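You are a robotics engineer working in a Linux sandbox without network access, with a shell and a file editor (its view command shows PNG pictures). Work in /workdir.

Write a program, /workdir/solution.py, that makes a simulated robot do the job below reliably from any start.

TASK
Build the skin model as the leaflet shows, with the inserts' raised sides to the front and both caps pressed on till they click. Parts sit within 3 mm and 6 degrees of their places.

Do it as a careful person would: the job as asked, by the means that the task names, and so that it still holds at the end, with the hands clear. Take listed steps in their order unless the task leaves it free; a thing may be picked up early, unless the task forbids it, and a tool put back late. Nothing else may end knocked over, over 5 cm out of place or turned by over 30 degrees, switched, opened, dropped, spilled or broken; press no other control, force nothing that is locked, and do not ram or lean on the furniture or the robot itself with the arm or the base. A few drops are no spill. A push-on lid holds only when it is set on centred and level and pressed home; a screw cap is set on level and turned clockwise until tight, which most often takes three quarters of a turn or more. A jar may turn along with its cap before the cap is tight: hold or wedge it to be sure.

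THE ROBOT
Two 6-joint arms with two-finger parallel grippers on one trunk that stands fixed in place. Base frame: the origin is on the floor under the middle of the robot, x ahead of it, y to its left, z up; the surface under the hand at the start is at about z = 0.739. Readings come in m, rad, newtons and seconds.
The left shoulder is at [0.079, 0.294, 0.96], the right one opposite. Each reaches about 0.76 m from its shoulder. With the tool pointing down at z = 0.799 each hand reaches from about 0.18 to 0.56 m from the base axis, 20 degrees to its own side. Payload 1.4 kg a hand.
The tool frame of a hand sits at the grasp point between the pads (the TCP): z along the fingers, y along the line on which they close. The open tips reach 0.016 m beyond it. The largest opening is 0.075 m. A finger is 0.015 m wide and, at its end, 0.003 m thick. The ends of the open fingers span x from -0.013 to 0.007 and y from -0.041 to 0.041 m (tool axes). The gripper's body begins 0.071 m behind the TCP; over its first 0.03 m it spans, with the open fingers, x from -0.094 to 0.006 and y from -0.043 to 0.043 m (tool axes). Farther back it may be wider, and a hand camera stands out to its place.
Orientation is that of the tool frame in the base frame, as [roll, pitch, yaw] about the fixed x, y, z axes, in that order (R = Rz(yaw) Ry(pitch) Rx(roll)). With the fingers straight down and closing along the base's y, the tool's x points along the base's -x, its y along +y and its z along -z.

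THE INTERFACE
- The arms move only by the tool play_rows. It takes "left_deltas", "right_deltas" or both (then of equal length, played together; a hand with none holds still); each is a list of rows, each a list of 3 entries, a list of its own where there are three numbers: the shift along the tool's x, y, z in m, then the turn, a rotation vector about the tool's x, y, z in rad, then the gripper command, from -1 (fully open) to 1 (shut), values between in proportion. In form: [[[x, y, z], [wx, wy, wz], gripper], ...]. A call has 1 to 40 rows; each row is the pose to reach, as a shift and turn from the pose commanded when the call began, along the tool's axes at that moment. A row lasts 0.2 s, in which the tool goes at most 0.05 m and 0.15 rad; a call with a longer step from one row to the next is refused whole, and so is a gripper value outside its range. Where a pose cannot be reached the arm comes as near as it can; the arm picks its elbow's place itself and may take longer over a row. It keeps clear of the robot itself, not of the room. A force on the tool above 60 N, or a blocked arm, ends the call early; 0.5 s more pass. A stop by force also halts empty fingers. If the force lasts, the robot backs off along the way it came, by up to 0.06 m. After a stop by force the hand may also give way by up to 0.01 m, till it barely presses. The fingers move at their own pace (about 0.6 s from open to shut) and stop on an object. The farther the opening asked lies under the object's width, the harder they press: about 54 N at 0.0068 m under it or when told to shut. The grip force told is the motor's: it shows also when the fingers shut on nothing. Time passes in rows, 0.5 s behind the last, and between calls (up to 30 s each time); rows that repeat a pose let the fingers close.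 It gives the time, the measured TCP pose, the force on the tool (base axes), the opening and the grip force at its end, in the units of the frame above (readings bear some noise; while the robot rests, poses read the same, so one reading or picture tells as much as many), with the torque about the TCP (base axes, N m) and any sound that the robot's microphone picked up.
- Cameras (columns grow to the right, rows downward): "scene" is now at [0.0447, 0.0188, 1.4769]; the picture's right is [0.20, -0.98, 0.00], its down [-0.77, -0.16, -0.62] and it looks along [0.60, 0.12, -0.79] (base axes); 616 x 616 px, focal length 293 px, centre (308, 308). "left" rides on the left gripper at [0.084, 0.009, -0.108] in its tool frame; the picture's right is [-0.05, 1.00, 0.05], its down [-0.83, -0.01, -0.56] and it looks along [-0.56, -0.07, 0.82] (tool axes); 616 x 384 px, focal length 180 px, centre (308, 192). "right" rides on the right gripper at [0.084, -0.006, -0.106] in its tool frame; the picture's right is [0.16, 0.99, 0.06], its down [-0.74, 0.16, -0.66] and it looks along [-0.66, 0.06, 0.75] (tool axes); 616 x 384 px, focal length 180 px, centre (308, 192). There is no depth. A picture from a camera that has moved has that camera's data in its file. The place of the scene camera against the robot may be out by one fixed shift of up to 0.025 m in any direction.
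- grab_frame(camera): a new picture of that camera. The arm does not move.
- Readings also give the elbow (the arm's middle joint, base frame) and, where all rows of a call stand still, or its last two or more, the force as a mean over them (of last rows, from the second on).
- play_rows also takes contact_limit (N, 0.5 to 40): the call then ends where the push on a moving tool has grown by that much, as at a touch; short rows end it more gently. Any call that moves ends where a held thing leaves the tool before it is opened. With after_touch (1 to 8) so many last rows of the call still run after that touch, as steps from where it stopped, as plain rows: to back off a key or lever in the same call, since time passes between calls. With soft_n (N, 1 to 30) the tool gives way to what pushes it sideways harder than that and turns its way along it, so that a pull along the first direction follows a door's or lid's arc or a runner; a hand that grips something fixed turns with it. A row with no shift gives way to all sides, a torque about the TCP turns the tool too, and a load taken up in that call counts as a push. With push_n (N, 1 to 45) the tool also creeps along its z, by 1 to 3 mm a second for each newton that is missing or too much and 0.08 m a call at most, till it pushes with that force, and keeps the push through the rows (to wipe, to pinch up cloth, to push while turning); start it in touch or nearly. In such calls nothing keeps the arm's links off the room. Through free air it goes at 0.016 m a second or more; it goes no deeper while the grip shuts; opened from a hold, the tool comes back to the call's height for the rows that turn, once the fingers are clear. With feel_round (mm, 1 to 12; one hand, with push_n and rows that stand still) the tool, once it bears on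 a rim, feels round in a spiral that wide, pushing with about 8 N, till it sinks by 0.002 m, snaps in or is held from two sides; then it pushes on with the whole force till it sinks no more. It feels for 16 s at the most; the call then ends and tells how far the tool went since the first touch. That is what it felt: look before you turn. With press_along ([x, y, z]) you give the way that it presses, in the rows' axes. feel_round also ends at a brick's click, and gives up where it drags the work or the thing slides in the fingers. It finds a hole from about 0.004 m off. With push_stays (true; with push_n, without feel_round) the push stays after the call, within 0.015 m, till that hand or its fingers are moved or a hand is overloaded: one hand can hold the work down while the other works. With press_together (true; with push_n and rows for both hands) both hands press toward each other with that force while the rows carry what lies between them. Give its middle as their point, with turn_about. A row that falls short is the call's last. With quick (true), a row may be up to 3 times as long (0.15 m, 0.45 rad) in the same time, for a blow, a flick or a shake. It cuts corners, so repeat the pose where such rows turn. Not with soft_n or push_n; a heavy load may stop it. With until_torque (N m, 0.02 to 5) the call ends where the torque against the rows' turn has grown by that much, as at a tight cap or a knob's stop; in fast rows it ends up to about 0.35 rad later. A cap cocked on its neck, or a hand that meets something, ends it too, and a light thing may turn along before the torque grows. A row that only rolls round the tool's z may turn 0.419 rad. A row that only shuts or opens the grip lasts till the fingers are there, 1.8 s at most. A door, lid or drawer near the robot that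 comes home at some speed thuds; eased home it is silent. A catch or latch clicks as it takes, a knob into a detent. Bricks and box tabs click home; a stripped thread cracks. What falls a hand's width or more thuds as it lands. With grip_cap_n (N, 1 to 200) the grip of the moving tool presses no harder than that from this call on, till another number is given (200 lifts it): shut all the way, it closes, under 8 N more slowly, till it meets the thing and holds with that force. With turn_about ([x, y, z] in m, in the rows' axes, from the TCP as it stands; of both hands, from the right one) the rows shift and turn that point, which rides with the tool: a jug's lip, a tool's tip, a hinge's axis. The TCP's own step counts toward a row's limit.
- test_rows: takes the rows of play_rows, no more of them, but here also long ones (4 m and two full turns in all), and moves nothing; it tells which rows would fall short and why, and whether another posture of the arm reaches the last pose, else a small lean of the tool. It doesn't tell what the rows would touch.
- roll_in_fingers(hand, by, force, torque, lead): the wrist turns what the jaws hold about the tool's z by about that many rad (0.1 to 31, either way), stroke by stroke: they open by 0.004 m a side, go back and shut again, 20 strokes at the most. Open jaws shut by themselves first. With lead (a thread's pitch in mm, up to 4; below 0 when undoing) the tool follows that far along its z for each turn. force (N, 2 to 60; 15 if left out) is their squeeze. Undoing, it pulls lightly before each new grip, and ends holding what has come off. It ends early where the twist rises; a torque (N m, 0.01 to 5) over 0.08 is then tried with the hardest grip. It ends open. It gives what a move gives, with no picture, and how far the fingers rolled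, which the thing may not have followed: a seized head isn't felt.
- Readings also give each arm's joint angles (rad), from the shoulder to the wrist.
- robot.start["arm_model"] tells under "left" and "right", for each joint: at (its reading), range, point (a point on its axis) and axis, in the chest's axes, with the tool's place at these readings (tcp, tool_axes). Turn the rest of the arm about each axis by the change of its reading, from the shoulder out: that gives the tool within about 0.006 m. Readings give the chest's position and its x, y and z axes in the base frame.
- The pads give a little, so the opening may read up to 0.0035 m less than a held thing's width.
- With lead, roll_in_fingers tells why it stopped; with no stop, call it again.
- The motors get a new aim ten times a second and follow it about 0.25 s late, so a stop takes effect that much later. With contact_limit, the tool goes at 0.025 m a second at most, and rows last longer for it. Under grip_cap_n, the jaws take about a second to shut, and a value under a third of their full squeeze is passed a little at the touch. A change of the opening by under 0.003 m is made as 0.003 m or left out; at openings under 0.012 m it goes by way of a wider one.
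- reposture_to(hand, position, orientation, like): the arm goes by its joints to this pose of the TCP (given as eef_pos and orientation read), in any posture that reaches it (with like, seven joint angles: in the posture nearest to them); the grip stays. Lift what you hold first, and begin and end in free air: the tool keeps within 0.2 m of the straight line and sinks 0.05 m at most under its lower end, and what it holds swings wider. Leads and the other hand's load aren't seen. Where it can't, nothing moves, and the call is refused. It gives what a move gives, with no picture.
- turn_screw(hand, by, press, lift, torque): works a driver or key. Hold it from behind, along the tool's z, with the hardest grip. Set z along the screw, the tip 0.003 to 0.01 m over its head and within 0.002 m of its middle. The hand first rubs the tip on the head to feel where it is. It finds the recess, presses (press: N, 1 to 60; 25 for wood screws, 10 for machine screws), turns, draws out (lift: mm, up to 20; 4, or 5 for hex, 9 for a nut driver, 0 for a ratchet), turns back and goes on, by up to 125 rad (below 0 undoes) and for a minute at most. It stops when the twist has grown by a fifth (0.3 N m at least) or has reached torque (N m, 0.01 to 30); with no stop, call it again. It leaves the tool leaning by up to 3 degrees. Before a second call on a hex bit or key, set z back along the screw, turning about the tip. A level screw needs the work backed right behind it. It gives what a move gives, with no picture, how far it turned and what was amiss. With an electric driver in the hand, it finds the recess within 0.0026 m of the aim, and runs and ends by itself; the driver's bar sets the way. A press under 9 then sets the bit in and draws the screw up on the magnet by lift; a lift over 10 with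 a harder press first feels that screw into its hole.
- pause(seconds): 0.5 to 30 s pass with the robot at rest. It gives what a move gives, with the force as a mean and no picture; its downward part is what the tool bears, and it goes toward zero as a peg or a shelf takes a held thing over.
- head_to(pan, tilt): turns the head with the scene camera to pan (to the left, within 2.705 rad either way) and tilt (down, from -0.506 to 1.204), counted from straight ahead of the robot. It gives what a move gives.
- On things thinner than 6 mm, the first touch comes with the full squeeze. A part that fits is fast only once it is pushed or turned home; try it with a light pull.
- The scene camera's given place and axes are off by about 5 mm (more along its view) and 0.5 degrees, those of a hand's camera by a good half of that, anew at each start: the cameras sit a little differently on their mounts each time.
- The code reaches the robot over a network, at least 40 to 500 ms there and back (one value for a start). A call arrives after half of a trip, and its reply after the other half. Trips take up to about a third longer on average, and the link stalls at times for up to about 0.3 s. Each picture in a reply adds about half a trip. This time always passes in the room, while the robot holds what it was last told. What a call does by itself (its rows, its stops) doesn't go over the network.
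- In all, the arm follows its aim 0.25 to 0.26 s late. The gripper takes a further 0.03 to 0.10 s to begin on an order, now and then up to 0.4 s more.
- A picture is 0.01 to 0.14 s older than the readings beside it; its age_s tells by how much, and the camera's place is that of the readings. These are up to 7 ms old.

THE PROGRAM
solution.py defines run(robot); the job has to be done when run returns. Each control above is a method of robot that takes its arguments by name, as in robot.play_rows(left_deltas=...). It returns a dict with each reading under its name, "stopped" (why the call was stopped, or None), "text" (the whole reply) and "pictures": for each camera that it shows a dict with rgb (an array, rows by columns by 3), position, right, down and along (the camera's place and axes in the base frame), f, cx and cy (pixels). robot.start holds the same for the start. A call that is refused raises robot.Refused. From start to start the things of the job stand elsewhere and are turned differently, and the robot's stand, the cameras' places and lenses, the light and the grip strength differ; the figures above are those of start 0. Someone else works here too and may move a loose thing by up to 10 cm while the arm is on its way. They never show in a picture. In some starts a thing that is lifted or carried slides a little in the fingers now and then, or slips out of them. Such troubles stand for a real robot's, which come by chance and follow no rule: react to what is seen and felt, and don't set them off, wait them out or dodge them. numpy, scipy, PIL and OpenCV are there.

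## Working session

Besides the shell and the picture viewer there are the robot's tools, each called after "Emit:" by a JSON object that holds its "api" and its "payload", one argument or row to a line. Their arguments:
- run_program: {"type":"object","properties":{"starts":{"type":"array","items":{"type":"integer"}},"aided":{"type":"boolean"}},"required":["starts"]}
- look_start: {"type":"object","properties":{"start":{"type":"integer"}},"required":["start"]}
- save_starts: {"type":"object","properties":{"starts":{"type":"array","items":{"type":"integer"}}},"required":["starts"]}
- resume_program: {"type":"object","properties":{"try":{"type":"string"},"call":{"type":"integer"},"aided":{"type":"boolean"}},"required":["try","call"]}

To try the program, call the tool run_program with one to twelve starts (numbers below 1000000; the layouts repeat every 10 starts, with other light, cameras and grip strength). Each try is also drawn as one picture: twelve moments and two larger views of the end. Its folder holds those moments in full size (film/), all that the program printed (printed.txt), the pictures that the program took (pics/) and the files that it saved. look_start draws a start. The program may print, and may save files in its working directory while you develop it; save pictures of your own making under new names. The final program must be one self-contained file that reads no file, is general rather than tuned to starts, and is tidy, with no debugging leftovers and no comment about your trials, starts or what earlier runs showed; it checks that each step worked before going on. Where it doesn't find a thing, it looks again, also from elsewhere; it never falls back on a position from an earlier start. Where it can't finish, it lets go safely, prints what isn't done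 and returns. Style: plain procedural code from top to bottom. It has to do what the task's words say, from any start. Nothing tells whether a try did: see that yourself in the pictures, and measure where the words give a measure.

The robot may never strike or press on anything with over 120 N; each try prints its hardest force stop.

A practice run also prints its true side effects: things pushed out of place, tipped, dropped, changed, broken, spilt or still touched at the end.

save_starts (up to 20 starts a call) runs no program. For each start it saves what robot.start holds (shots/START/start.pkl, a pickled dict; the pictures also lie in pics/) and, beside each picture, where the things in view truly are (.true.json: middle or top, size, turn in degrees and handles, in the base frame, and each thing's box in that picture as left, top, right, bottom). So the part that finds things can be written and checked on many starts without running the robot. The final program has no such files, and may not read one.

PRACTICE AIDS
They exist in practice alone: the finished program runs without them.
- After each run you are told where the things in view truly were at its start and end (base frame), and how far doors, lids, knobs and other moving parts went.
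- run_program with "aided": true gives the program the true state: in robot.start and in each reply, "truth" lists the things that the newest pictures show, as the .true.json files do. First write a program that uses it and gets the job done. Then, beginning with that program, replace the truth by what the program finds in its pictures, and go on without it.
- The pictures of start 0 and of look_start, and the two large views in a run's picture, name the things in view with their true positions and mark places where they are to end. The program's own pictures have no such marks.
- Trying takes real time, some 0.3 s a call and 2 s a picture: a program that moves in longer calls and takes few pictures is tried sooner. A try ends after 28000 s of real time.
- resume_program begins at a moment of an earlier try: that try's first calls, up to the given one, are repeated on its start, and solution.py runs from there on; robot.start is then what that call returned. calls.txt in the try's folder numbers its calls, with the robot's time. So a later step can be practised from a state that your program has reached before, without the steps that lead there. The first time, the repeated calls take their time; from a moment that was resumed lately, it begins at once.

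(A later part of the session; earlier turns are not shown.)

```bash
cd /workdir && wc -l src/*.py dev/*.py
```

```text
    90 src/a_geom.py
   136 src/b_parts.py
    38 src/c_arm.py
   134 src/d_belief.py
   220 src/e_see.py
   184 src/f_find.py
   155 src/g_move.py
    95 src/h_look.py
   166 src/i_handle.py
   123 src/j_build.py
    26 dev/armerr.py
    14 dev/armerr2.py
     5 dev/build.py
    49 dev/bundle.py
    74 dev/calib.py
    28 dev/col.py
    74 dev/dbg.py
    10 dev/ed.py
    28 dev/ex1.py
    40 dev/ex2.py
    61 dev/ex3.py
    27 dev/ex4.py
    18 dev/ex5.py
    32 dev/exbase.py
    24 dev/fing.py
    26 dev/kin.py
    20 dev/kin0.py
    22 dev/lib.py
    19 dev/lines.py
     9 dev/logpics.py
     4 dev/ov.py
    26 dev/pnp0.py
    14 dev/reach.py
    11 dev/relief.py
    48 dev/shapes0.py
    16 dev/show.py
    16 dev/t1.py
    12 dev/tfind.py
    12 dev/tips.py
    15 dev/tips2.py
    10 dev/truth.py
    10 dev/tshots.py
    20 dev/ttrack.py
    74 dev/vis0.py
  2235 total
```

```bash
cd /workdir && cat src/a_geom.py src/b_parts.py src/c_arm.py src/d_belief.py
```

```text
"""Builds the skin model: layers onto the stand's pins, inserts into the dermis, caps on top.

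One Kalman filter holds the poses of all parts together with the errors of the arms and cameras.
It is fed by fitting the parts' outlines to the pictures. One hand works while the other watches.
"""
from itertools import product
from types import SimpleNamespace

import cv2
import numpy as np
from scipy.spatial import ConvexHull
from scipy.spatial.transform import Rotation

MM = 0.001
DEG = np.pi / 180
UP = np.array([0., 0, 1])
HANDS = ('left', 'right')
OTHER = {'left': 'right', 'right': 'left'}
SIDE = {'left': 1, 'right': -1}


class Mishap(Exception):
    """A step did not work out."""


# ---------------------------------------------------------------- poses (4 x 4 matrices)

def turn(vector):
    return cv2.Rodrigues(np.array(vector, float))[0]


def pose(place=(0, 0, 0), rotation=np.eye(3)):
    T = np.eye(4)
    T[:3, :3], T[:3, 3] = rotation, place
    return T


def shifted(x=0., y=0., z=0.):
    return pose((x, y, z))


def turned(x=0., y=0., z=0.):
    return pose(rotation=turn((x, y, z)))


def inverse(T):
    return pose(-T[:3, :3].T @ T[:3, 3], T[:3, :3].T)


def from_six(six):
    return pose(six[:3], turn(six[3:6]))


def to_six(T):
    return np.r_[T[:3, 3], Rotation.from_matrix(T[:3, :3]).as_rotvec()]


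def apply(T, points):
    return np.asarray(points) @ T[:3, :3].T + T[:3, 3]


def adjoint(T):
    R, (x, y, z) = T[:3, :3], T[:3, 3]
    A = np.zeros((6, 6))
    A[:3, :3], A[3:, 3:], A[:3, 3:] = R, R, np.array([[0, -z, y], [z, 0, -x], [-y, x, 0]]) @ R
    return A


def norm(vectors):
    return np.linalg.norm(vectors, axis=-1)


def unit(vectors):
    return vectors / np.maximum(norm(vectors), 1e-12)[..., None]


def heading(T):
    return np.arctan2(T[1, 0], T[0, 0])


def tilt(T):
    return np.arccos(np.clip(T[2, 2], -1, 1))


def wrap(angle):
    return (angle + np.pi) % (2 * np.pi) - np.pi


def ramp(values):
    return np.clip(values, 0, 1)
# ---------------------------------------------------------------- the kit
# Measures are in mm at the kit's nominal size. A part's frame sits in the middle of its underside,
# with x to the right as seen from the front, y to the back and z up.

LAYERS = ('muscle', 'fat', 'dermis', 'epidermis')
HAIRS = ('right hair', 'left hair')
INSERTS = ('nerve ending', 'sweat gland', 'oil gland') + HAIRS
CAPS = ('mole', 'pimple')
PARTS = ('stand',) + LAYERS + CAPS + INSERTS
STEPS = LAYERS[:3] + INSERTS + LAYERS[3:] + CAPS

PINS = ((-45, 12), (45, 12))
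PIN_TOP = 132
HAIR_TOP = 82
SEAT = {'muscle': (0, 0, 19.8), 'fat': (0, 0, 37.8), 'dermis': (0, 0, 67.8), 'epidermis': (0, 0, 109.8),
        'left hair': (-60, -15.8, 71.8), 'oil gland': (-30, -15.8, 71.8), 'sweat gland': (0, -15.8, 71.8),
        'right hair': (30, -15.8, 71.8), 'nerve ending': (60, -15.8, 71.8),
        'mole': (-45, 12, 123.8), 'pimple': (45, 12, 123.8)}
# Half length, half depth, height.
SIZE = {'stand': (110, 60, 19.8), 'muscle': (80, 26, 18), 'fat': (80, 26, 30), 'dermis': (80, 26, 42),
        'epidermis': (80, 26, 14), **dict.fromkeys(INSERTS, (10.8, 6.35, 37.2)),
        **dict.fromkeys(CAPS, (10.75, 10.75, 15.5))}
# Hue and its spread, then the ranges of saturation and of brightness.
COLOUR = {'stand': (203, 180, 0, 1, 0, 0.45), 'muscle': (0, 16, 0.42, 1, 0.25, 1), 'fat': (52, 13, 0.35, 1, 0.3, 1),
          'dermis': (-2, 20, 0.14, 0.52, 0.25, 1), 'epidermis': (29, 12, 0.22, 0.68, 0.3, 1),
          'oil gland': (25, 16, 0.42, 1, 0.25, 1), 'sweat gland': (213, 22, 0.36, 1, 0.3, 1),
          'nerve ending': (125, 35, 0.28, 1, 0.2, 1), **dict.fromkeys(HAIRS, (35, 22, 0.13, 0.36, 0.25, 1)),
          'mole': (12, 25, 0.2, 1, 0, 0.38), 'pimple': (0, 15, 0.42, 1, 0.4, 1), 'fingers': (0, 180, 0, 1, 0, 0.35)}
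# Points on a face that are lighter, and points that are darker: they tell which way round a part is.
GLAND = ((0, -1, 0), [(-3.5, -8, 12), (3.5, -8, 12)], [(-6, -7, 28), (6, -7, 28)])
PATTERN = {'stand': (UP, [(x, -40, 20) for x in range(-60, 61, 10)], [(x, 40, 20) for x in range(-60, 61, 10)]),
           'oil gland': GLAND, 'sweat gland': GLAND,
           'nerve ending': ((0, -1, 0), [(-5, -7.5, 27), (5, -7.5, 27)], [(-5.5, -7, 10), (5.5, -7, 10)]),
           **dict.fromkeys(HAIRS, ((0, -1, 0), [(-7, -7, 22), (7, -7, 22)], [(0, -8, 7), (0, -7.5, 22)])),
           **{name: (UP, [(x, -1, SIZE[name][2]) for x, _ in PINS], [(*pin, SIZE[name][2]) for pin in PINS])
              for name in LAYERS}}


def box(x0, x1, y0, y1, z0, z1):
    return np.array(list(product((x0, x1), (y0, y1), (z0, z1))), float)


def planes(points):
    return np.unique(ConvexHull(points).equations.round(7), axis=0)


def oblong(x, y):
    return [(-x, -y), (x, -y), (x, y), (-x, y)]


def circle(x, y, radius, corners=10):
    angles = np.arange(corners) * 2 * np.pi / corners
    return np.c_[x + radius * np.cos(angles), y + radius * np.sin(angles)]


def walls(plan, height, top=True, bottom=True, upright=True):
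    """The edges of a prism, each as its two ends and the normals of its two faces."""
    starts = np.array(plan, float)
    ends = np.roll(starts, -1, 0)
    normals = np.c_[unit((ends - starts)[:, ::-1] * [1, -1]), np.zeros(len(starts))]
    edges = []
    for k, (p, q) in enumerate(zip(starts, ends)):
        edges += top * [[(*p, height), (*q, height), normals[k], UP]]
        edges += bottom * [[(*p, 0), (*q, 0), normals[k], -UP]]
        edges += upright * [[(*p, 0), (*p, height), normals[k], normals[k - 1]]]
    return edges


def skin(block):
    """Points all over the faces of a block with eight corners."""
    corners = block.reshape(2, 2, 2, 3)
    counts = [int(norm(np.diff(corners, axis=k)).max() / (4.5 * MM)) + 2 for k in range(3)]
    grid = np.array(list(product(*[np.linspace(0, 1, count) for count in counts])))
    grid = grid[((grid == 0) | (grid == 1)).any(1)].T
    return np.einsum('an,bn,cn,abcx->nx', *np.stack([1 - grid, grid], 1), corners)


def make_shape(name):
    """Sharp edges, a rounded hull and upright rods for the cameras; solids and a skin for what is in the way."""
    x, y, height = SIZE[name]
    whole = box(-x, x, -y, y, 0, height)
    edges, hull, rods, solids = walls(oblong(x, y), height), [], [], [whole]
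    if name == 'stand':
        ball = [(*p, 4.2 * np.sin(a)) for a in np.linspace(-1.5, 1.5, 9) for p in circle(0, 0, 4.2 * np.cos(a), 16)]
        hull = [corner + p for corner in box(4.2 - x, x - 4.2, 4.2 - y, y - 4.2, 7, height - 4.2) for p in ball]
        edges, solids = [], [box(2 - x, x - 2, 2 - y, y - 2, 5, height - 2)]
        rods = [(*pin, height + 8, PIN_TOP - 5, 3) for pin in PINS]
    elif name in CAPS:
        rings = [(x, 0)] + [(x * np.cos(a), 7.5 + (height - 7.5) * np.sin(a)) for a in np.linspace(0, 1.5, 7)]
        hull = [(*p, z) for radius, z in rings for p in circle(0, 0, radius, 24)]
        edges, solids = [], [np.array([(*p, z) for r, z in ((10, 1), (10, 8), (6, 13)) for p in circle(0, 0, r)])]
    elif name in HAIRS:
        rods = [(0, 0, height + 2, HAIR_TOP - 7, 2.3)]
    elif name == 'dermis':
        slots = np.arange(-60, 61, 30)
        half = [(9, -y), (9, -22.9), (11.6, -22.9), (11.6, -8.6)]
        front = [(slot + dx, dy) for slot in slots for dx, dy in [(-a, b) for a, b in half] + half[::-1]]
        edges = walls(oblong(x, y)[:1] + front + oblong(x, y)[1:], height, bottom=False, upright=False)
        edges += walls(oblong(x, y), height, top=False)
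        edges += [[(slot + 9 * s, -y, 4), (slot + 9 * s, -y, height), (0, -1, 0), (-s, 0, 0)]
                  for slot in slots for s in (-1, 1)]
        solids = [box(-x, x, -8.6, y, 0, height), box(-x, x, -y, y, 0, 4)]
        solids += [box(a, b, -y, back, 0, height) for width, back in ((11.6, y), (9, -22.9))
                   for a, b in zip(np.r_[-x, slots + width], np.r_[slots - width, x])]
    if name in LAYERS:
        holes = [(*pin, 3.8) for pin in PINS] + [(*SEAT[hair][:2], 3.4) for hair in HAIRS if name == 'epidermis']
        for hole in holes:
            edges += walls(circle(*hole)[::-1], height, upright=False)
    posts = [box(a - r, a + r, b - r, b + r, height, top + 6) for a, b, _, top, r in rods]
    return SimpleNamespace(edges=np.array(edges, float).reshape(-1, 4, 3) * np.array([[MM], [MM], [1], [1]]),
                           hull=np.reshape(hull, (-1, 3)) * MM, rods=np.reshape(rods, (-1, 5)) * MM,
                           solids=[planes(solid * MM) for solid in solids], posts=[planes(post * MM) for post in posts],
                           corners=whole * MM, middle=np.array([0, 0, height / 2]) * MM,
                           skin=np.concatenate([skin(block * MM) for block in [whole] + posts]))


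SHAPE = {name: make_shape(name) for name in PARTS}

# The gripper in the tool's frame. A finger's sections: x of its back and of its front, thickness, z.
FINGER = ((-7, 6, 2.5, 16), (-28, 7, 7, -15), (-78, 8, 28, -66))
FINGER_BLOCKS = [np.array([(x, y, z) for *xs, thick, z in FINGER[k:k + 2] for x in xs for y in (0, thick)]) * MM
                 for k in (0, 1)]
# Each block with the share of the opening by which it moves sideways: fingers, body, wrist, camera.
GRIPPER = [(block * [1, side, 1], side / 2) for side in (-1, 1) for block in FINGER_BLOCKS] + [
    (box(-94, 7, -46, 46, -105, -66) * MM, 0), (box(-80, -8, -36, 36, -230, -105) * MM, 0),
    (box(65, 115, -28, 28, -150, -98) * MM, 0)]
GRIPPER_SOLIDS = [(planes(block), share) for block, share in GRIPPER]
GRIPPER_SKIN = [(skin(block), share) for block, share in GRIPPER]
TIP = 16 * MM
WIDEST = 75 * MM
# The outline of the open fingers as their own camera sees it.
FINGER_RIM = np.array([(7, 59.6, -51.5), (7, 44, -14.5), (5, 39.5, 16.5), (-5.8, 37.5, 16.5), (-40.6, 37.5, -34.5)]) * MM
FINGER_FACES = ((0, 1, 0), (0, 1, 0), (-0.3, -0.1, 1), (-1, -0.1, 0.7))
SHAPE['fingers'] = SimpleNamespace(
    edges=np.array([np.array([p, q, out, (0.1, 0, -0.1)]) * [1, side, 1] for side in (-1, 1)
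                    for p, q, out in zip(FINGER_RIM, FINGER_RIM[1:], FINGER_FACES)]), hull=[], rods=[])
# ---------------------------------------------------------------- the arms' geometry

SHOULDER = {hand: np.array([0.06, 0.3 * SIDE[hand], 0.96]) for hand in HANDS}
JOINT_POINTS = np.array([(0, 0, 0), (0.02, 0, 0), (0.02, 0, 0.264), (0.265, 0, 0.324),
                         (0.339, 0, 0.324), (0.339, 0, 0.324)])
JOINT_AXES = np.eye(3)[[2, 1, 1, 1, 2, 0]]
JOINT_LOW = np.array([-2, -1.4, -1.03, -1.5, -1.5, -2.02])
JOINT_HIGH = np.array([2, 2, 1.4, 1.5, 1.5, 2.02])
AHEAD = np.array([[0., 0, 1], [0, 1, 0], [-1, 0, 0]])
WRIST_TO_TOOL = np.array([0.044, 0, 0.1663])


def tool_at(hand, joints):
    """The tool's pose at these joint angles, and the twist of each joint."""
    T, twists = pose(SHOULDER[hand]), []
    for point, axis, angle in zip(JOINT_POINTS, JOINT_AXES, joints):
        twists.append(adjoint(T @ pose(point))[:, 3:] @ axis)
        T = T @ pose(point, turn(axis * angle)) @ pose(-point)
    return T @ pose(JOINT_POINTS[-1], AHEAD) @ pose(WRIST_TO_TOOL), np.array(twists).T


def joints_for(hand, T):
    x, y, z = apply(T, -WRIST_TO_TOOL) - SHOULDER[hand]
    swing = np.arctan2(y, x)
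    wrist = turn((0, 0, -swing)) @ T[:3, :3] @ AHEAD.T
    droop = np.arctan2(-wrist[2, 0], wrist[0, 0])
    out, up = np.hypot(x, y) - 0.02 - 0.074 * np.cos(droop), z + 0.074 * np.sin(droop)
    upper, fore = 0.264, np.hypot(0.245, 0.06)
    bend = np.arccos(np.clip((out ** 2 + up ** 2 - upper ** 2 - fore ** 2) / (2 * upper * fore), -1, 1))
    shoulder = np.arctan2(out, up) - np.arctan2(fore * np.sin(bend), upper + fore * np.cos(bend))
    elbow = bend - np.arctan2(0.245, 0.06)
    return np.array([swing, shoulder, elbow, droop - shoulder - elbow,
                     np.arcsin(np.clip(wrist[1, 0], -1, 1)), np.arctan2(-wrist[1, 2], wrist[1, 1])])


def pointing(tips, yaw, pitch):
    """The tool's pose with the fingertips here, facing toward yaw, the fingers tipped forward from straight down."""
    return pose(tips) @ turned(z=yaw) @ turned(y=np.pi - pitch) @ shifted(z=-TIP)
# ---------------------------------------------------------------- what is believed, and how surely
# Frames form a tree. Each has six unknowns; so have each arm's joint errors and the sundries
# (the kit's size, and by how much each camera shifts an edge toward its darker side).

CAMERAS = ('scene camera', 'left camera', 'right camera')
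FRAMES = ('table',) + HANDS + CAMERAS + PARTS
NUMBERS = ('left joints', 'right joints', 'sundries')
SLOT = {name: slice(6 * k, 6 * k + 6) for k, name in enumerate(FRAMES + NUMBERS)}
UNKNOWNS = 6 * len(SLOT)


def spread(shift, angle):
    """Standard deviations from mm and degrees, one for all axes or one for each."""
    return np.r_[np.ones(3) * shift * MM, np.ones(3) * angle * DEG]


ARM_PLAY = spread(1.2, 0.3)


def new_world(robot):
    w = SimpleNamespace(robot=robot, cov=np.zeros((UNKNOWNS, UNKNOWNS)), local={}, parent={}, joints={}, opening={},
                        numbers={name: np.zeros(6) for name in NUMBERS}, random=np.random.default_rng(0), sure=set())
    read(w, robot.start)
    w.numbers['sundries'][:4] = 0.96, 0.2, 0.2, 0.2
    w.cov[SLOT['sundries'], SLOT['sundries']] = np.diag([0.03, 0.15, 0.15, 0.15, 0, 0]) ** 2
    believe(w, 'table', None, shifted(z=0.739), spread((0, 0, 8), 0))
    for hand in HANDS:
        joints = SLOT[hand + ' joints']
        w.cov[joints, joints] = np.diag([0.025, 0.02, 0.025, 0.03, 0.045, 0.055]) ** 2
        believe(w, hand, None, np.eye(4), ARM_PLAY)
        mount = inverse(where(w, hand)) @ camera_pose(robot.start['pictures'][hand])
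        believe(w, hand + ' camera', hand, mount, spread(3, 0.35))
    return w


def read(w, reply):
    for hand in HANDS:
        rotation = Rotation.from_euler('xyz', reply[hand + '_orientation']).as_matrix()
        w.joints[hand] = joints_for(hand, pose(reply[hand + '_eef_pos'], rotation))
        w.opening[hand] = reply[hand + '_gripper_width']


def camera_pose(picture):
    axes = np.array([picture['right'], picture['down'], picture['along']]).T
    return pose(picture['position'], Rotation.from_matrix(axes).as_matrix())


def scale(w):
    return w.numbers['sundries'][0]


def frame(w, name):
    """A frame's pose in the base frame, and the twist that each unknown gives it."""
    T, J = np.eye(4), np.zeros((6, UNKNOWNS))
    if name in HANDS:
        T, J[:, SLOT[name + ' joints']] = tool_at(name, w.joints[name] + w.numbers[name + ' joints'])
    elif w.parent[name]:
        T, J = frame(w, w.parent[name])
    T = T @ w.local[name]
    J[:, SLOT[name]] = adjoint(T)
    return T, J


def where(w, name, seen_from=None):
    T = frame(w, name)[0]
    return inverse(where(w, seen_from)) @ T if seen_from else T


def relative(w, name, seen_from):
    """One frame's pose in another, and the twist in its own axes that each unknown gives it."""
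    (T, J), (base, base_J) = frame(w, name), frame(w, seen_from)
    return inverse(base) @ T, adjoint(inverse(T)) @ (J - base_J)


def loosen(w, name, deviations, about=None):
    """Makes a pose less sure, along the parent's axes or about a frame given in the parent's."""
    about = pose(w.local[name][:3, 3]) if about is None else about
    A = adjoint(inverse(w.local[name]) @ about) * deviations
    w.cov[SLOT[name], SLOT[name]] += A @ A.T


def believe(w, name, parent, T, deviations, about=None):
    w.parent[name], w.local[name] = parent, T
    w.cov[SLOT[name]] = w.cov[:, SLOT[name]] = 0
    loosen(w, name, deviations, about)


def forget(w, name):
    w.local.pop(name, None)
    w.parent.pop(name, None)


def shake(w, hand, amount):
    """The play in an arm settles anew as it moves."""
    kept, slot = np.exp(-amount), SLOT[hand]
    w.local[hand] = from_six(kept * to_six(w.local[hand]))
    w.cov[slot] *= kept
    w.cov[:, slot] *= kept
    w.cov[slot, slot] += (1 - kept ** 2) * np.diag(ARM_PLAY ** 2)


def nudge(w, change):
    for name in w.local:
        w.local[name] = w.local[name] @ from_six(change[SLOT[name]])
    for name in NUMBERS:
        w.numbers[name] = w.numbers[name] + change[SLOT[name]]


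def accept(w, fit):
    """Takes a fitted outline into the belief."""
    gain = w.cov @ np.linalg.solve(fit.before, fit.slopes).T
    change = gain @ fit.change
    aim = where(w, fit.frame, fit.camera) @ from_six(fit.slopes @ change)
    nudge(w, change)
    for _ in range(2):
        nudge(w, gain[:, :6] @ to_six(inverse(where(w, fit.frame, fit.camera)) @ aim))
    w.cov -= gain @ (fit.before - fit.after) @ gain.T
    w.cov = (w.cov + w.cov.T) / 2


def known(w):
    return [name for name in PARTS if name in w.local and w.parent[name] in w.local]


def held_by(w, hand):
    return next((name for name in known(w) if w.parent[name] == hand), None)


def middle(w, name):
    return apply(where(w, name), SHAPE[name].middle * scale(w))


def table_height(w):
    return w.local['table'][2, 3]
```

```bash
cd /workdir && cat src/e_see.py src/f_find.py
```

```text
# ---------------------------------------------------------------- fitting outlines to pictures

def make_view(camera, picture):
    rgb = np.asarray(picture['rgb'], np.float32)
    view = SimpleNamespace(camera=camera, f=picture['f'], centre=np.array([picture['cx'], picture['cy']]) - 0.5,
                           size=np.array(rgb.shape[1::-1]), rgb=cv2.GaussianBlur(rgb, (0, 0), 0.5), maps={})
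    rows, columns = np.mgrid[0:rgb.shape[0]:4, 0:rgb.shape[1]:4].reshape(2, -1)
    downward = rays(view, np.c_[columns, rows]) @ camera_pose(picture)[2, :3] < -0.45
    sample = view.rgb[rows, columns]
    grey = (sample.min(1) > 110) & (sample.max(1) < 250) & (np.ptp(sample, axis=1) < 0.3 * sample.max(1))
    sample = np.r_[sample[grey & downward if (grey & downward).sum() > 200 else grey], [(1, 1, 1)]]
    white = np.median(unit(sample), axis=0)
    view.hsv = cv2.cvtColor(np.float32(ramp(view.rgb * white.max() / white / 255)), cv2.COLOR_RGB2HSV)
    dy, dx = np.gradient(view.rgb, axis=(0, 1))
    grain = np.dstack([(dx * dx - dy * dy).sum(2), 2 * (dx * dy).sum(2)])
    view.grain = grain / (cv2.dilate((dx * dx + dy * dy).sum(2), np.ones((3, 3)))[..., None] + 100)
    return view


def rays(view, spots):
    return unit(np.c_[(spots - view.centre) / view.f, np.ones(len(spots))])


def project(view, points):
    return view.centre + view.f * points[..., :2] / np.maximum(points[..., 2:], 1e-3)


def pixels(image, spots, how=cv2.INTER_LINEAR):
    grid = np.float32(spots).reshape(len(spots), -1, 2)
    return cv2.remap(image, grid, None, how, borderMode=cv2.BORDER_REPLICATE).reshape(spots.shape[:-1] + image.shape[2:])


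def likeness(view, name):
    """How well each pixel's colour suits the part, from 0 to 1."""
    if name not in view.maps:
        hue, width, pale, rich, dark, light = COLOUR[name]
        h, s, v = cv2.split(view.hsv)
        glare = ramp((v - 0.96) / 0.03)
        width, pale = width * (1 + 0.6 * glare), pale * (1 - 0.45 * glare)
        view.maps[name] = (ramp(1 + (width - np.abs((h - hue + 180) % 360 - 180)) / 10)
                           * ramp((2 * s + 0.02) / (pale + 0.01) - 1) * ramp(1 + (rich - s) / 0.15)
                           * ramp((2 * v + 0.02) / (dark + 0.01) - 1) * ramp(1 + (light - v) / 0.15))
    return view.maps[name]


def cues(view, name, blur):
    """Blurred maps of the edges' directions and of the borders of the part's colour."""
    if blur not in view.maps:
        view.maps[blur] = cv2.GaussianBlur(view.grain, (0, 0), blur) * (1 + 0.9 * blur)
    if (name, blur) not in view.maps:
        dy, dx = np.gradient(cv2.GaussianBlur(likeness(view, name), (0, 0), blur) * (0.7 + 2.3 * blur))
        view.maps[name, blur] = np.dstack([view.maps[blur], -dx, -dy])
    return view.maps[name, blur]


def agreement(view, name, marks, spots, blur):
    """How well the marks suit the picture at each set of spots."""
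    x, y = marks['normal'].T
    wanted = np.float32(np.c_[x * x - y * y, 2 * x * y, x * marks['rim'], y * marks['rim']])
    return np.minimum(np.einsum('smc,mc->sm', pixels(cues(view, name, blur), spots), wanted), 1.6).mean(1)


def select(marks, which):
    return {key: values[which] for key, values in marks.items()}


def outline(view, shape, T, size, step=1.5):
    """Marks along the lines that a shape shows, where T is its pose in the camera's frame."""
    eye = inverse(T)[:3, 3] / size
    starts, ends, one, two = shape.edges.transpose(1, 0, 2)
    faces_one, faces_two = ((eye - starts) * one).sum(1) > 0, ((eye - starts) * two).sum(1) > 0
    lines = [np.c_[starts, ends, one + two, faces_one ^ faces_two, np.zeros(len(starts))][faces_one | faces_two]]
    if len(shape.hull):
        seen = apply(T, shape.hull * size)
        axis = unit(seen.mean(0))
        side = unit(np.cross(axis, [0.3, 0.9, 0.1]))
        flat = seen @ np.c_[side, np.cross(axis, side)] / (seen @ axis)[:, None]
        starts = shape.hull[cv2.convexHull(np.float32(1000 * flat), returnPoints=False)[:, 0]]
        ends = np.roll(starts, -1, 0)
        out = unit(np.cross(ends - starts, starts - eye))
        out *= np.sign(((starts - shape.hull.mean(0)) * out).sum(1))[:, None]
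        lines.append(np.c_[starts, ends, out, np.ones(len(out)), np.zeros(len(out))])
    lines += [[(x, y, low, x, y, high, 1, 0, 0, 0, radius)] for x, y, low, high, radius in shape.rods]
    lines = np.concatenate(lines)
    starts, ends = lines[:, :3] * size, lines[:, 3:6] * size
    lengths = np.minimum(norm(project(view, apply(T, ends)) - project(view, apply(T, starts))), 250) / step
    along = np.arange(0.5, lengths.sum())
    line = np.searchsorted(np.cumsum(lengths), along)
    point = ends[line] + ((np.cumsum(lengths)[line] - along) / lengths[line])[:, None] * (starts - ends)[line]
    seen = apply(T, point)
    across = unit(np.cross(seen, (ends - starts)[line] @ T[:3, :3].T))
    across *= np.where((across * (lines[line, 6:9] @ T[:3, :3].T)).sum(1) < 0, -1, 1)[:, None]
    spot = project(view, seen)
    marks = dict(point=point, seen=seen, spot=spot, normal=unit(across[:, :2]), rim=lines[line, 9] > 0, line=line,
                 width=lines[line, 10] * size * view.f / np.maximum(seen[:, 2] * norm(across[:, :2]), 1e-3))
    return select(marks, (seen[:, 2] > 0.02) & (spot > 4).all(1) & (spot < view.size - 5).all(1))


def screens(w, camera, name):
    """The other solids that may hide a part from a camera, each as planes in the camera's frame."""
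    solids = []
    for other in known(w):
        if other != name:
            T = where(w, camera, other)
            slack = -0.5 * MM if 'stand' in (name, w.parent.get(name)) and w.parent[other] == 'stand' else 0.5 * MM
            solids += [(solid * [1, 1, 1, scale(w)] - [0, 0, 0, slack]) @ T
                       for solid in SHAPE[other].solids + SHAPE[other].posts]
    for hand in HANDS:
        T = where(w, camera, hand)
        solids += [(solid - [0, 0, 0, 1.5 * MM]) @ shifted(y=-share * w.opening[hand]) @ T
                   for solid, share in GRIPPER_SOLIDS]
    return [solid for solid in solids if solid[:, 3].max() > 0]


def in_sight(points, solids):
    clear = np.ones(len(points), bool)
    for solid in solids:
        slope = solid[:, :3] @ points.T
        crossing = -solid[:, 3:] / np.where(np.abs(slope) < 1e-12, 1e-12, slope)
        clear &= np.where(slope < 0, crossing, 0).max(0) >= np.where(slope < 0, 1, crossing).min(0)
    return clear


def visible_marks(view, name, T, size, solids, step=1.5):
    if name == 'fingers':
        return outline(view, SHAPE[name], T, 1, step)
    marks = outline(view, SHAPE[name], T, size, step)
    own = [(solid * [1, 1, 1, size] + [0, 0, 0, 0.05 * MM]) @ inverse(T) for solid in SHAPE[name].solids]
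    return select(marks, in_sight(marks['seen'], solids + own))


def measure(view, marks, reach):
    """For each mark: how far off the picture's edge lies, how strong it is, and how much darker it gets outward."""
    half = int(2 * (reach + 2 + marks['width'].max()))
    along = np.arange(-half, half + 1) / 2
    spots = marks['spot'][:, None] + along[:, None] * marks['normal'][:, None]
    side = marks['normal'][:, None, ::-1] * [1, -1]
    profile = sum(pixels(view.rgb, spots + k * side, cv2.INTER_CUBIC) for k in (-0.8, 0, 0.8)) / 3
    power = norm(cv2.GaussianBlur(np.gradient(profile, 0.5, axis=1), (5, 1), 0.8))
    for k in np.flatnonzero(marks['width']):
        width = max(marks['width'][k], 1)
        power[k] = np.sqrt(np.interp(along - width, along, power[k]) * np.interp(along + width, along, power[k]))
    peaks = (power >= np.roll(power, 1, 1)) & (power >= np.roll(power, -1, 1)) & (np.abs(along) <= reach)
    k = np.clip((power * peaks * np.exp(-(along / reach) ** 2)).argmax(1), 3, len(along) - 4)
    each = np.arange(len(k))
    before, top, after = power[each, k - 1], power[each, k], power[each, k + 1]
    offset = along[k] + 0.25 * np.clip((after - before) / np.maximum(2 * top - before - after, 1e-6), -1, 1)
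    inside, outside = profile[each, k - 3], profile[each, k + 3]
    share = unit(inside - outside) ** 2
    darkening = np.tanh(3 * (share * (inside - outside) / (np.abs(inside + outside) + 20)).sum(1))
    return offset, top * peaks[each, k], darkening * (marks['width'] == 0)


def mark_slopes(view, marks, T, size, normal):
    """How far each mark moves along a normal with the part's twist and with its size."""
    seen, point = marks['seen'], marks['point']
    slope = view.f / seen[:, 2:] * np.c_[normal, -(normal * seen[:, :2]).sum(1) / seen[:, 2]] @ T[:3, :3]
    return np.c_[slope, np.cross(point, slope), (slope * point).sum(1) / size]


def search(w, view, name, marks, T, root):
    """Tries poses within what is believed, from coarse to fine; gives the best in standard deviations."""
    marks = select(marks, slice(None, None, 1 + len(marks['line']) // 160))
    motion = mark_slopes(view, marks, T, scale(w), marks['normal']) @ root[:7]
    _, sway, axes = np.linalg.svd(motion / np.sqrt(len(motion) / 2), full_matrices=False)
    point = marks['point']
    moves = np.stack([root[:3, k] + np.cross(root[3:6, k], point) + point * root[6, k] for k in range(8)])
    moves = np.float32(moves @ T[:3, :3].T)
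    best = w.random.normal(size=(int(np.clip(100 * sway[0], 100, 1200)), 8)) * (sway > 0.7) @ axes
    best[:len(best) // 5] = 0
    tries = best
    for blur in [blur for blur in (8, 8, 4, 4, 2, 2, 1, 1) if blur < max(sway[0], 1.5)]:
        steps = w.random.normal(size=(300, 8)) * np.minimum(0.6 * blur / (sway + 1e-9), 0.5) * (sway > 0.3)
        tries = np.r_[tries, best[w.random.integers(len(best), size=300)] + steps @ axes]
        spots = project(view, np.float32(marks['seen']) + np.tensordot(np.float32(tries), moves, 1))
        merit = agreement(view, name, marks, spots, blur) - 0.008 * (tries ** 2).sum(1)
        tries = best = tries[np.argsort(-merit)[:15]]
    return best[0]


def match(w, view, name, solids=None, seek=True):
    """Fits a part's outline near its believed pose. Gives None where too little of it is in sight."""
    carrier = w.parent[view.camera] if name == 'fingers' else name
    start, twists = relative(w, carrier, view.camera)
    extras = [0, 1 + CAMERAS.index(view.camera)]
    slopes = np.r_[twists, np.eye(UNKNOWNS)[SLOT['sundries']][extras] * [[name != 'fingers'], [1]]]
    before = slopes @ w.cov @ slopes.T + np.diag(np.r_[spread(0.8 * norm(start[:3, 3]), 0.08), 0.001, 0.04] ** 2)
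    root = np.linalg.cholesky(before)
    solids = screens(w, view.camera, name) if solids is None else solids
    marks = visible_marks(view, name, start, scale(w), solids)
    if len(marks['line']) < 9:
        return None
    best = search(w, view, name, marks, start, root) if seek else np.zeros(8)
    for reach in (3, 2, 1.5, 1.5):
        change = root @ best
        T = start @ from_six(change)
        size, bias = w.numbers['sundries'][extras] + change[6:]
        marks = visible_marks(view, name, T, size, solids)
        if len(marks['line']) < 9:
            return None
        offset, strength, darkening = measure(view, marks, reach)
        motion = np.c_[mark_slopes(view, marks, T, size, marks['normal']), darkening] @ root
        trust = strength ** 2 / (strength ** 2 + 64) / (0.09 + 0.02 * np.bincount(marks['line'])[marks['line']])
        wanted = offset - bias * darkening + motion @ best
        for tolerance in (0.8, 0.6, 0.45, 0.45):
            weight = trust / (1 + ((wanted - motion @ best) / (tolerance * reach)) ** 2) ** 2
            information = motion.T @ (motion * weight[:, None]) + np.eye(8)
            best = np.linalg.solve(information, motion.T @ (weight * wanted))
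    hits = (np.abs(wanted - motion @ best) < 0.8) * ramp(strength / 3 - 0.7)
    shares = (marks['normal'] @ circle(0, 0, 1, 12)[:6].T) ** 6
    support = (hits.mean() + ((hits @ shares + 3 * hits.mean()) / (shares.sum(0) + 3)).min()) / 2
    inner = (marks['spot'] - 1.8 * marks['normal'])[marks['rim']]
    colour = pixels(likeness(view, name), inner).mean() if len(inner) > 5 else 0.5
    return SimpleNamespace(frame=carrier, camera=view.camera, slopes=slopes, before=before, change=root @ best,
                           after=root @ np.linalg.solve(information, root.T), pose=start @ from_six(root @ best),
                           marks=marks, support=support, colour=colour, surprise=norm(best))


def sound(fit):
    return fit is not None and fit.support > 0.55 and fit.support + fit.colour > 1 and fit.surprise < 6
# ---------------------------------------------------------------- finding parts

CELL = 2.5 * MM
GRID = np.stack(np.meshgrid(np.arange(0.12, 0.82, CELL), np.arange(-0.6, 0.7, CELL), 0, indexing='ij'), -1)[:, :, 0]
FLIPS = (np.eye(4), turned(z=np.pi), turned(x=np.pi), turned(y=np.pi))


def small(name):
    return name in INSERTS + CAPS


def from_above(w, view, image, height):
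    """A picture as a map of the table, true at this height over it."""
    points = apply(inverse(where(w, view.camera)), GRID + (table_height(w) + height) * UP)
    spots = project(view, points)
    inside = (points[..., 2] > 0.03) & (spots > 0).all(-1) & (spots < view.size - 1).all(-1)
    return (pixels(image, spots).T * inside.T).T


def patch(view, points):
    mask = np.zeros(view.rgb.shape[:2], np.uint8)
    if points[:, 2].min() > 0.005:
        cv2.fillConvexPoly(mask, cv2.convexHull(np.int32(project(view, points).round())), 1)
    return cv2.dilate(mask, np.ones((5, 5))) > 0


def blobs(w, view, name, near, reach):
    """Places where a patch of the part's colour and size shows, each with how well it stands out."""
    like = likeness(view, name).copy()
    for other in set(known(w)) - {name}:
        mask = patch(view, apply(where(w, other, view.camera), SHAPE[other].corners * scale(w)))
        if mask.any() and like[mask].mean() > 0.1:
            like[mask] = 0
    height = (3 + SIZE[name][2] / 2) * MM
    plan = from_above(w, view, like, height)
    busy = from_above(w, view, np.maximum(ramp(5 * view.hsv[..., 1] - 0.6), likeness(view, 'stand')), height)
    radius = (7 if small(name) else 22 if name in LAYERS else 45) * MM / CELL
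    inner, outer = (cv2.GaussianBlur(np.dstack([plan, busy]), (0, 0), k * radius) for k in (1, 2.5))
    merit = (inner[..., 0] - outer[..., 0]) * ramp((0.81 - GRID[..., 0]) / 0.12)
    if small(name):
        merit *= np.clip(1.6 - 2 * outer[..., 1] / (inner[..., 1] + 0.01), 0.3, 1)
    if near is not None:
        merit *= norm(GRID[..., :2] - near[:2]) < reach
    peaks = (merit > 0.02) & (merit == cv2.dilate(merit, np.ones((9, 9))))
    return [(GRID[peaks][k] + (table_height(w) + height) * UP, merit[peaks][k]) for k in np.argsort(-merit[peaks])[:3]]


def floor_at(w, place, name):
    """The height on which a part comes to rest here: another part's top, or else the table or a tray."""
    tops = [table_height(w) + (0 if name == 'stand' else 3 * MM)]
    for other in known(w):
        if other != name and not small(other) and w.parent[other] not in HANDS:
            T, size = where(w, other), np.array(SIZE[other]) * MM * scale(w)
            if (np.abs(apply(inverse(T), place))[:2] < size[:2]).all():
                tops.append(T[2, 3] + size[2])
    return max(tops)


def resting(w, name, T, place, floor):
    """The pose of a part that is turned like T and rests on a floor with its middle over a place."""
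    T = pose(rotation=T[:3, :3])
    T[:2, 3] = place[:2] - apply(T, SHAPE[name].middle * scale(w))[:2]
    T[2, 3] = floor - apply(T, SHAPE[name].corners * scale(w))[:, 2].min()
    return T


def guesses(w, view, name, place, toppled):
    """The resting poses whose outlines best suit the picture around a place."""
    camera = where(w, view.camera)
    ray = (place - camera[:3, 3]) / (place[2] - camera[2, 3])
    for point in place + np.arange(0.13, -0.001, -0.005)[:, None] * ray:
        floor = floor_at(w, point, name)
        if point[2] - place[2] <= floor - table_height(w):
            break
    rests = [np.eye(4)] + toppled * ([turned(x=np.pi / 2)] * (name != 'stand') + [turned(y=np.pi / 2)] * (name in INSERTS))
    sway = (6 if small(name) else 25) * MM * view.f / apply(inverse(camera), place)[2]
    shifts = np.array(list(product(np.linspace(-sway, sway, 9), repeat=2)))
    found = []
    for k, rest in enumerate(rests):
        for yaw in [0] if name in CAPS and k == 0 else np.arange(0, 180 if name in INSERTS[:3] else 360, 12) * DEG:
            T = resting(w, name, turned(z=yaw) @ rest, place, floor)
            T[:2, 3] += ray[:2] * (apply(T, SHAPE[name].middle * scale(w))[2] - place[2])
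            marks = outline(view, SHAPE[name], inverse(camera) @ T, scale(w))
            if len(marks['line']) >= 8:
                merit = agreement(view, name, marks, marks['spot'] + shifts[:, None], 1 if sway < 5 else 2 if sway < 16 else 4)
                centre = apply(T, SHAPE[name].middle * scale(w))
                aim = camera[:3, :3] @ rays(view, project(view, apply(inverse(camera), [centre])) + shifts[merit.argmax()])[0]
                T[:3, 3] += camera[:3, 3] + aim * (centre[2] - camera[2, 3]) / aim[2] - centre
                found.append((merit.max(), T))
    return [T for _, T in sorted(found, key=lambda guess: -guess[0])[:2 + 2 * toppled]]


def pattern(w, view, name, T, solids):
    """Above zero where the face that should show the part's pattern does, below zero where it does not."""
    if name not in PATTERN:
        return 0
    face, light, dark = PATTERN[name]
    light, dark = (apply(T, np.array(points) * MM * scale(w)) for points in (light, dark))
    shown = in_sight(light, solids) & in_sight(dark, solids) & (unit(dark) @ T[:3, :3] @ face < -0.25)
    if not shown.any():
        return 0
    light, dark = (pixels(view.rgb, project(view, points[shown])).mean() for points in (light, dark))
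    return np.clip(8 * (light - dark) / (light + dark) - 0.6, -1, 1)


def lay(w, name, T, deviations):
    """Believes a part to lie on the table in this pose."""
    T = inverse(w.local['table']) @ T
    believe(w, name, 'table', T, deviations, pose(apply(T, SHAPE[name].middle * scale(w))))


def find(w, view, name, near=None, reach=0.04, toppled=True):
    """Searches a picture for a part, all over the table or near a place; tells whether it was found."""
    solids = screens(w, view.camera, name)
    shift, spin = (4, 10) if small(name) else (12, 5)
    doubt = spread((shift, shift, 0.3 if name == 'stand' else 2), (0.3, 0.3, spin))

    def judge(T):
        trial = SimpleNamespace(**{**vars(w), 'local': dict(w.local), 'parent': dict(w.parent), 'cov': 0 * w.cov})
        trial.cov[SLOT['sundries'], SLOT['sundries']] = w.cov[SLOT['sundries'], SLOT['sundries']]
        lay(trial, name, T, doubt)
        twists = relative(trial, name, view.camera)[1] * (np.diag(trial.cov) == 0)
        trial.cov[SLOT[name], SLOT[name]] += np.diag(np.minimum(np.diag(twists @ w.cov @ twists.T), spread(5, 3) ** 2))
        fit = match(trial, view, name, solids)
        if not sound(fit):
            return -np.inf, T
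        shown = len(fit.marks['line']) / len(visible_marks(view, name, fit.pose, scale(w), [])['line'])
        return (fit.support + fit.colour + 0.5 * shown + 0.25 * pattern(w, view, name, fit.pose, solids)
                + 0.1 * (T[2, 2] > 0.5) - 0.02 * T[1, 0], where(w, view.camera) @ fit.pose)

    tried = [(*judge(T), merit) for place, merit in blobs(w, view, name, near, reach)
             for T in guesses(w, view, name, place, toppled)]
    merit, T, _ = max(tried, key=lambda one: one[0] + 2 * one[2], default=(-np.inf, None, 0))
    if merit == -np.inf:
        return False
    centre = pose(SHAPE[name].middle * scale(w))
    flips = FLIPS if toppled and name != 'stand' else FLIPS[:2]
    merit, T = max([(merit, T)] + [judge(T @ centre @ flip @ inverse(centre)) for flip in flips[1:]], key=lambda one: one[0])
    lay(w, name, T, doubt * [8, 8, 1, 1, 1, 1])
    fit = match(w, view, name, solids, seek=False)
    if fit:
        accept(w, fit)
    return True


def unsettle(w, name, amount):
    """Allows for a part having shifted by some mm, in the ways that its support leaves free."""
    if w.parent[name] in HANDS:
        tipping = 1.5 if name in CAPS + ('stand',) else 0.3
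        loosen(w, name, amount * spread((1, 0.1, 1), (tipping, 2, tipping)), shifted(z=TIP / 2))
    elif w.parent[name] == 'stand':
        loosen(w, name, min(amount, 1) * spread((0.5, 0.5, 0.3), 1 if small(name) else (0.1, 0.1, 0.5)))
    else:
        loosen(w, name, amount * spread((1, 1, 0.1), (0.1, 0.1, 3 if small(name) else 0.7)))


def track(w, view, names):
    """Fits the parts that are near enough, the largest in the picture first.

    Tells for each one that is in sight whether it is about where it was believed to be.
    """
    hand = w.parent[view.camera]
    distance = {name: norm(middle(w, name) - where(w, view.camera)[:3, 3]) for name in names}
    seen = {}
    for name in sorted(names, key=lambda name: distance[name] + small(name)):
        fit = match(w, view, name) if not hand or distance[name] < (0.3 if small(name) else 0.45) else None
        if fit and not (sound(fit) and fit.surprise < 4.5):
            cov = w.cov.copy()
            for amount in (1.5, 6):
                unsettle(w, name, amount)
                if hand and not any(seen[other] and w.parent[other] != hand for other in seen):
                    loosen(w, hand, ARM_PLAY)
                    if w.parent[name] == 'stand':
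                        unsettle(w, 'stand', amount)
                fit = match(w, view, name) or fit
                if sound(fit):
                    break
            else:
                w.cov = cov
        if fit:
            seen[name] = sound(fit)
        if sound(fit):
            accept(w, fit)
    return seen
```

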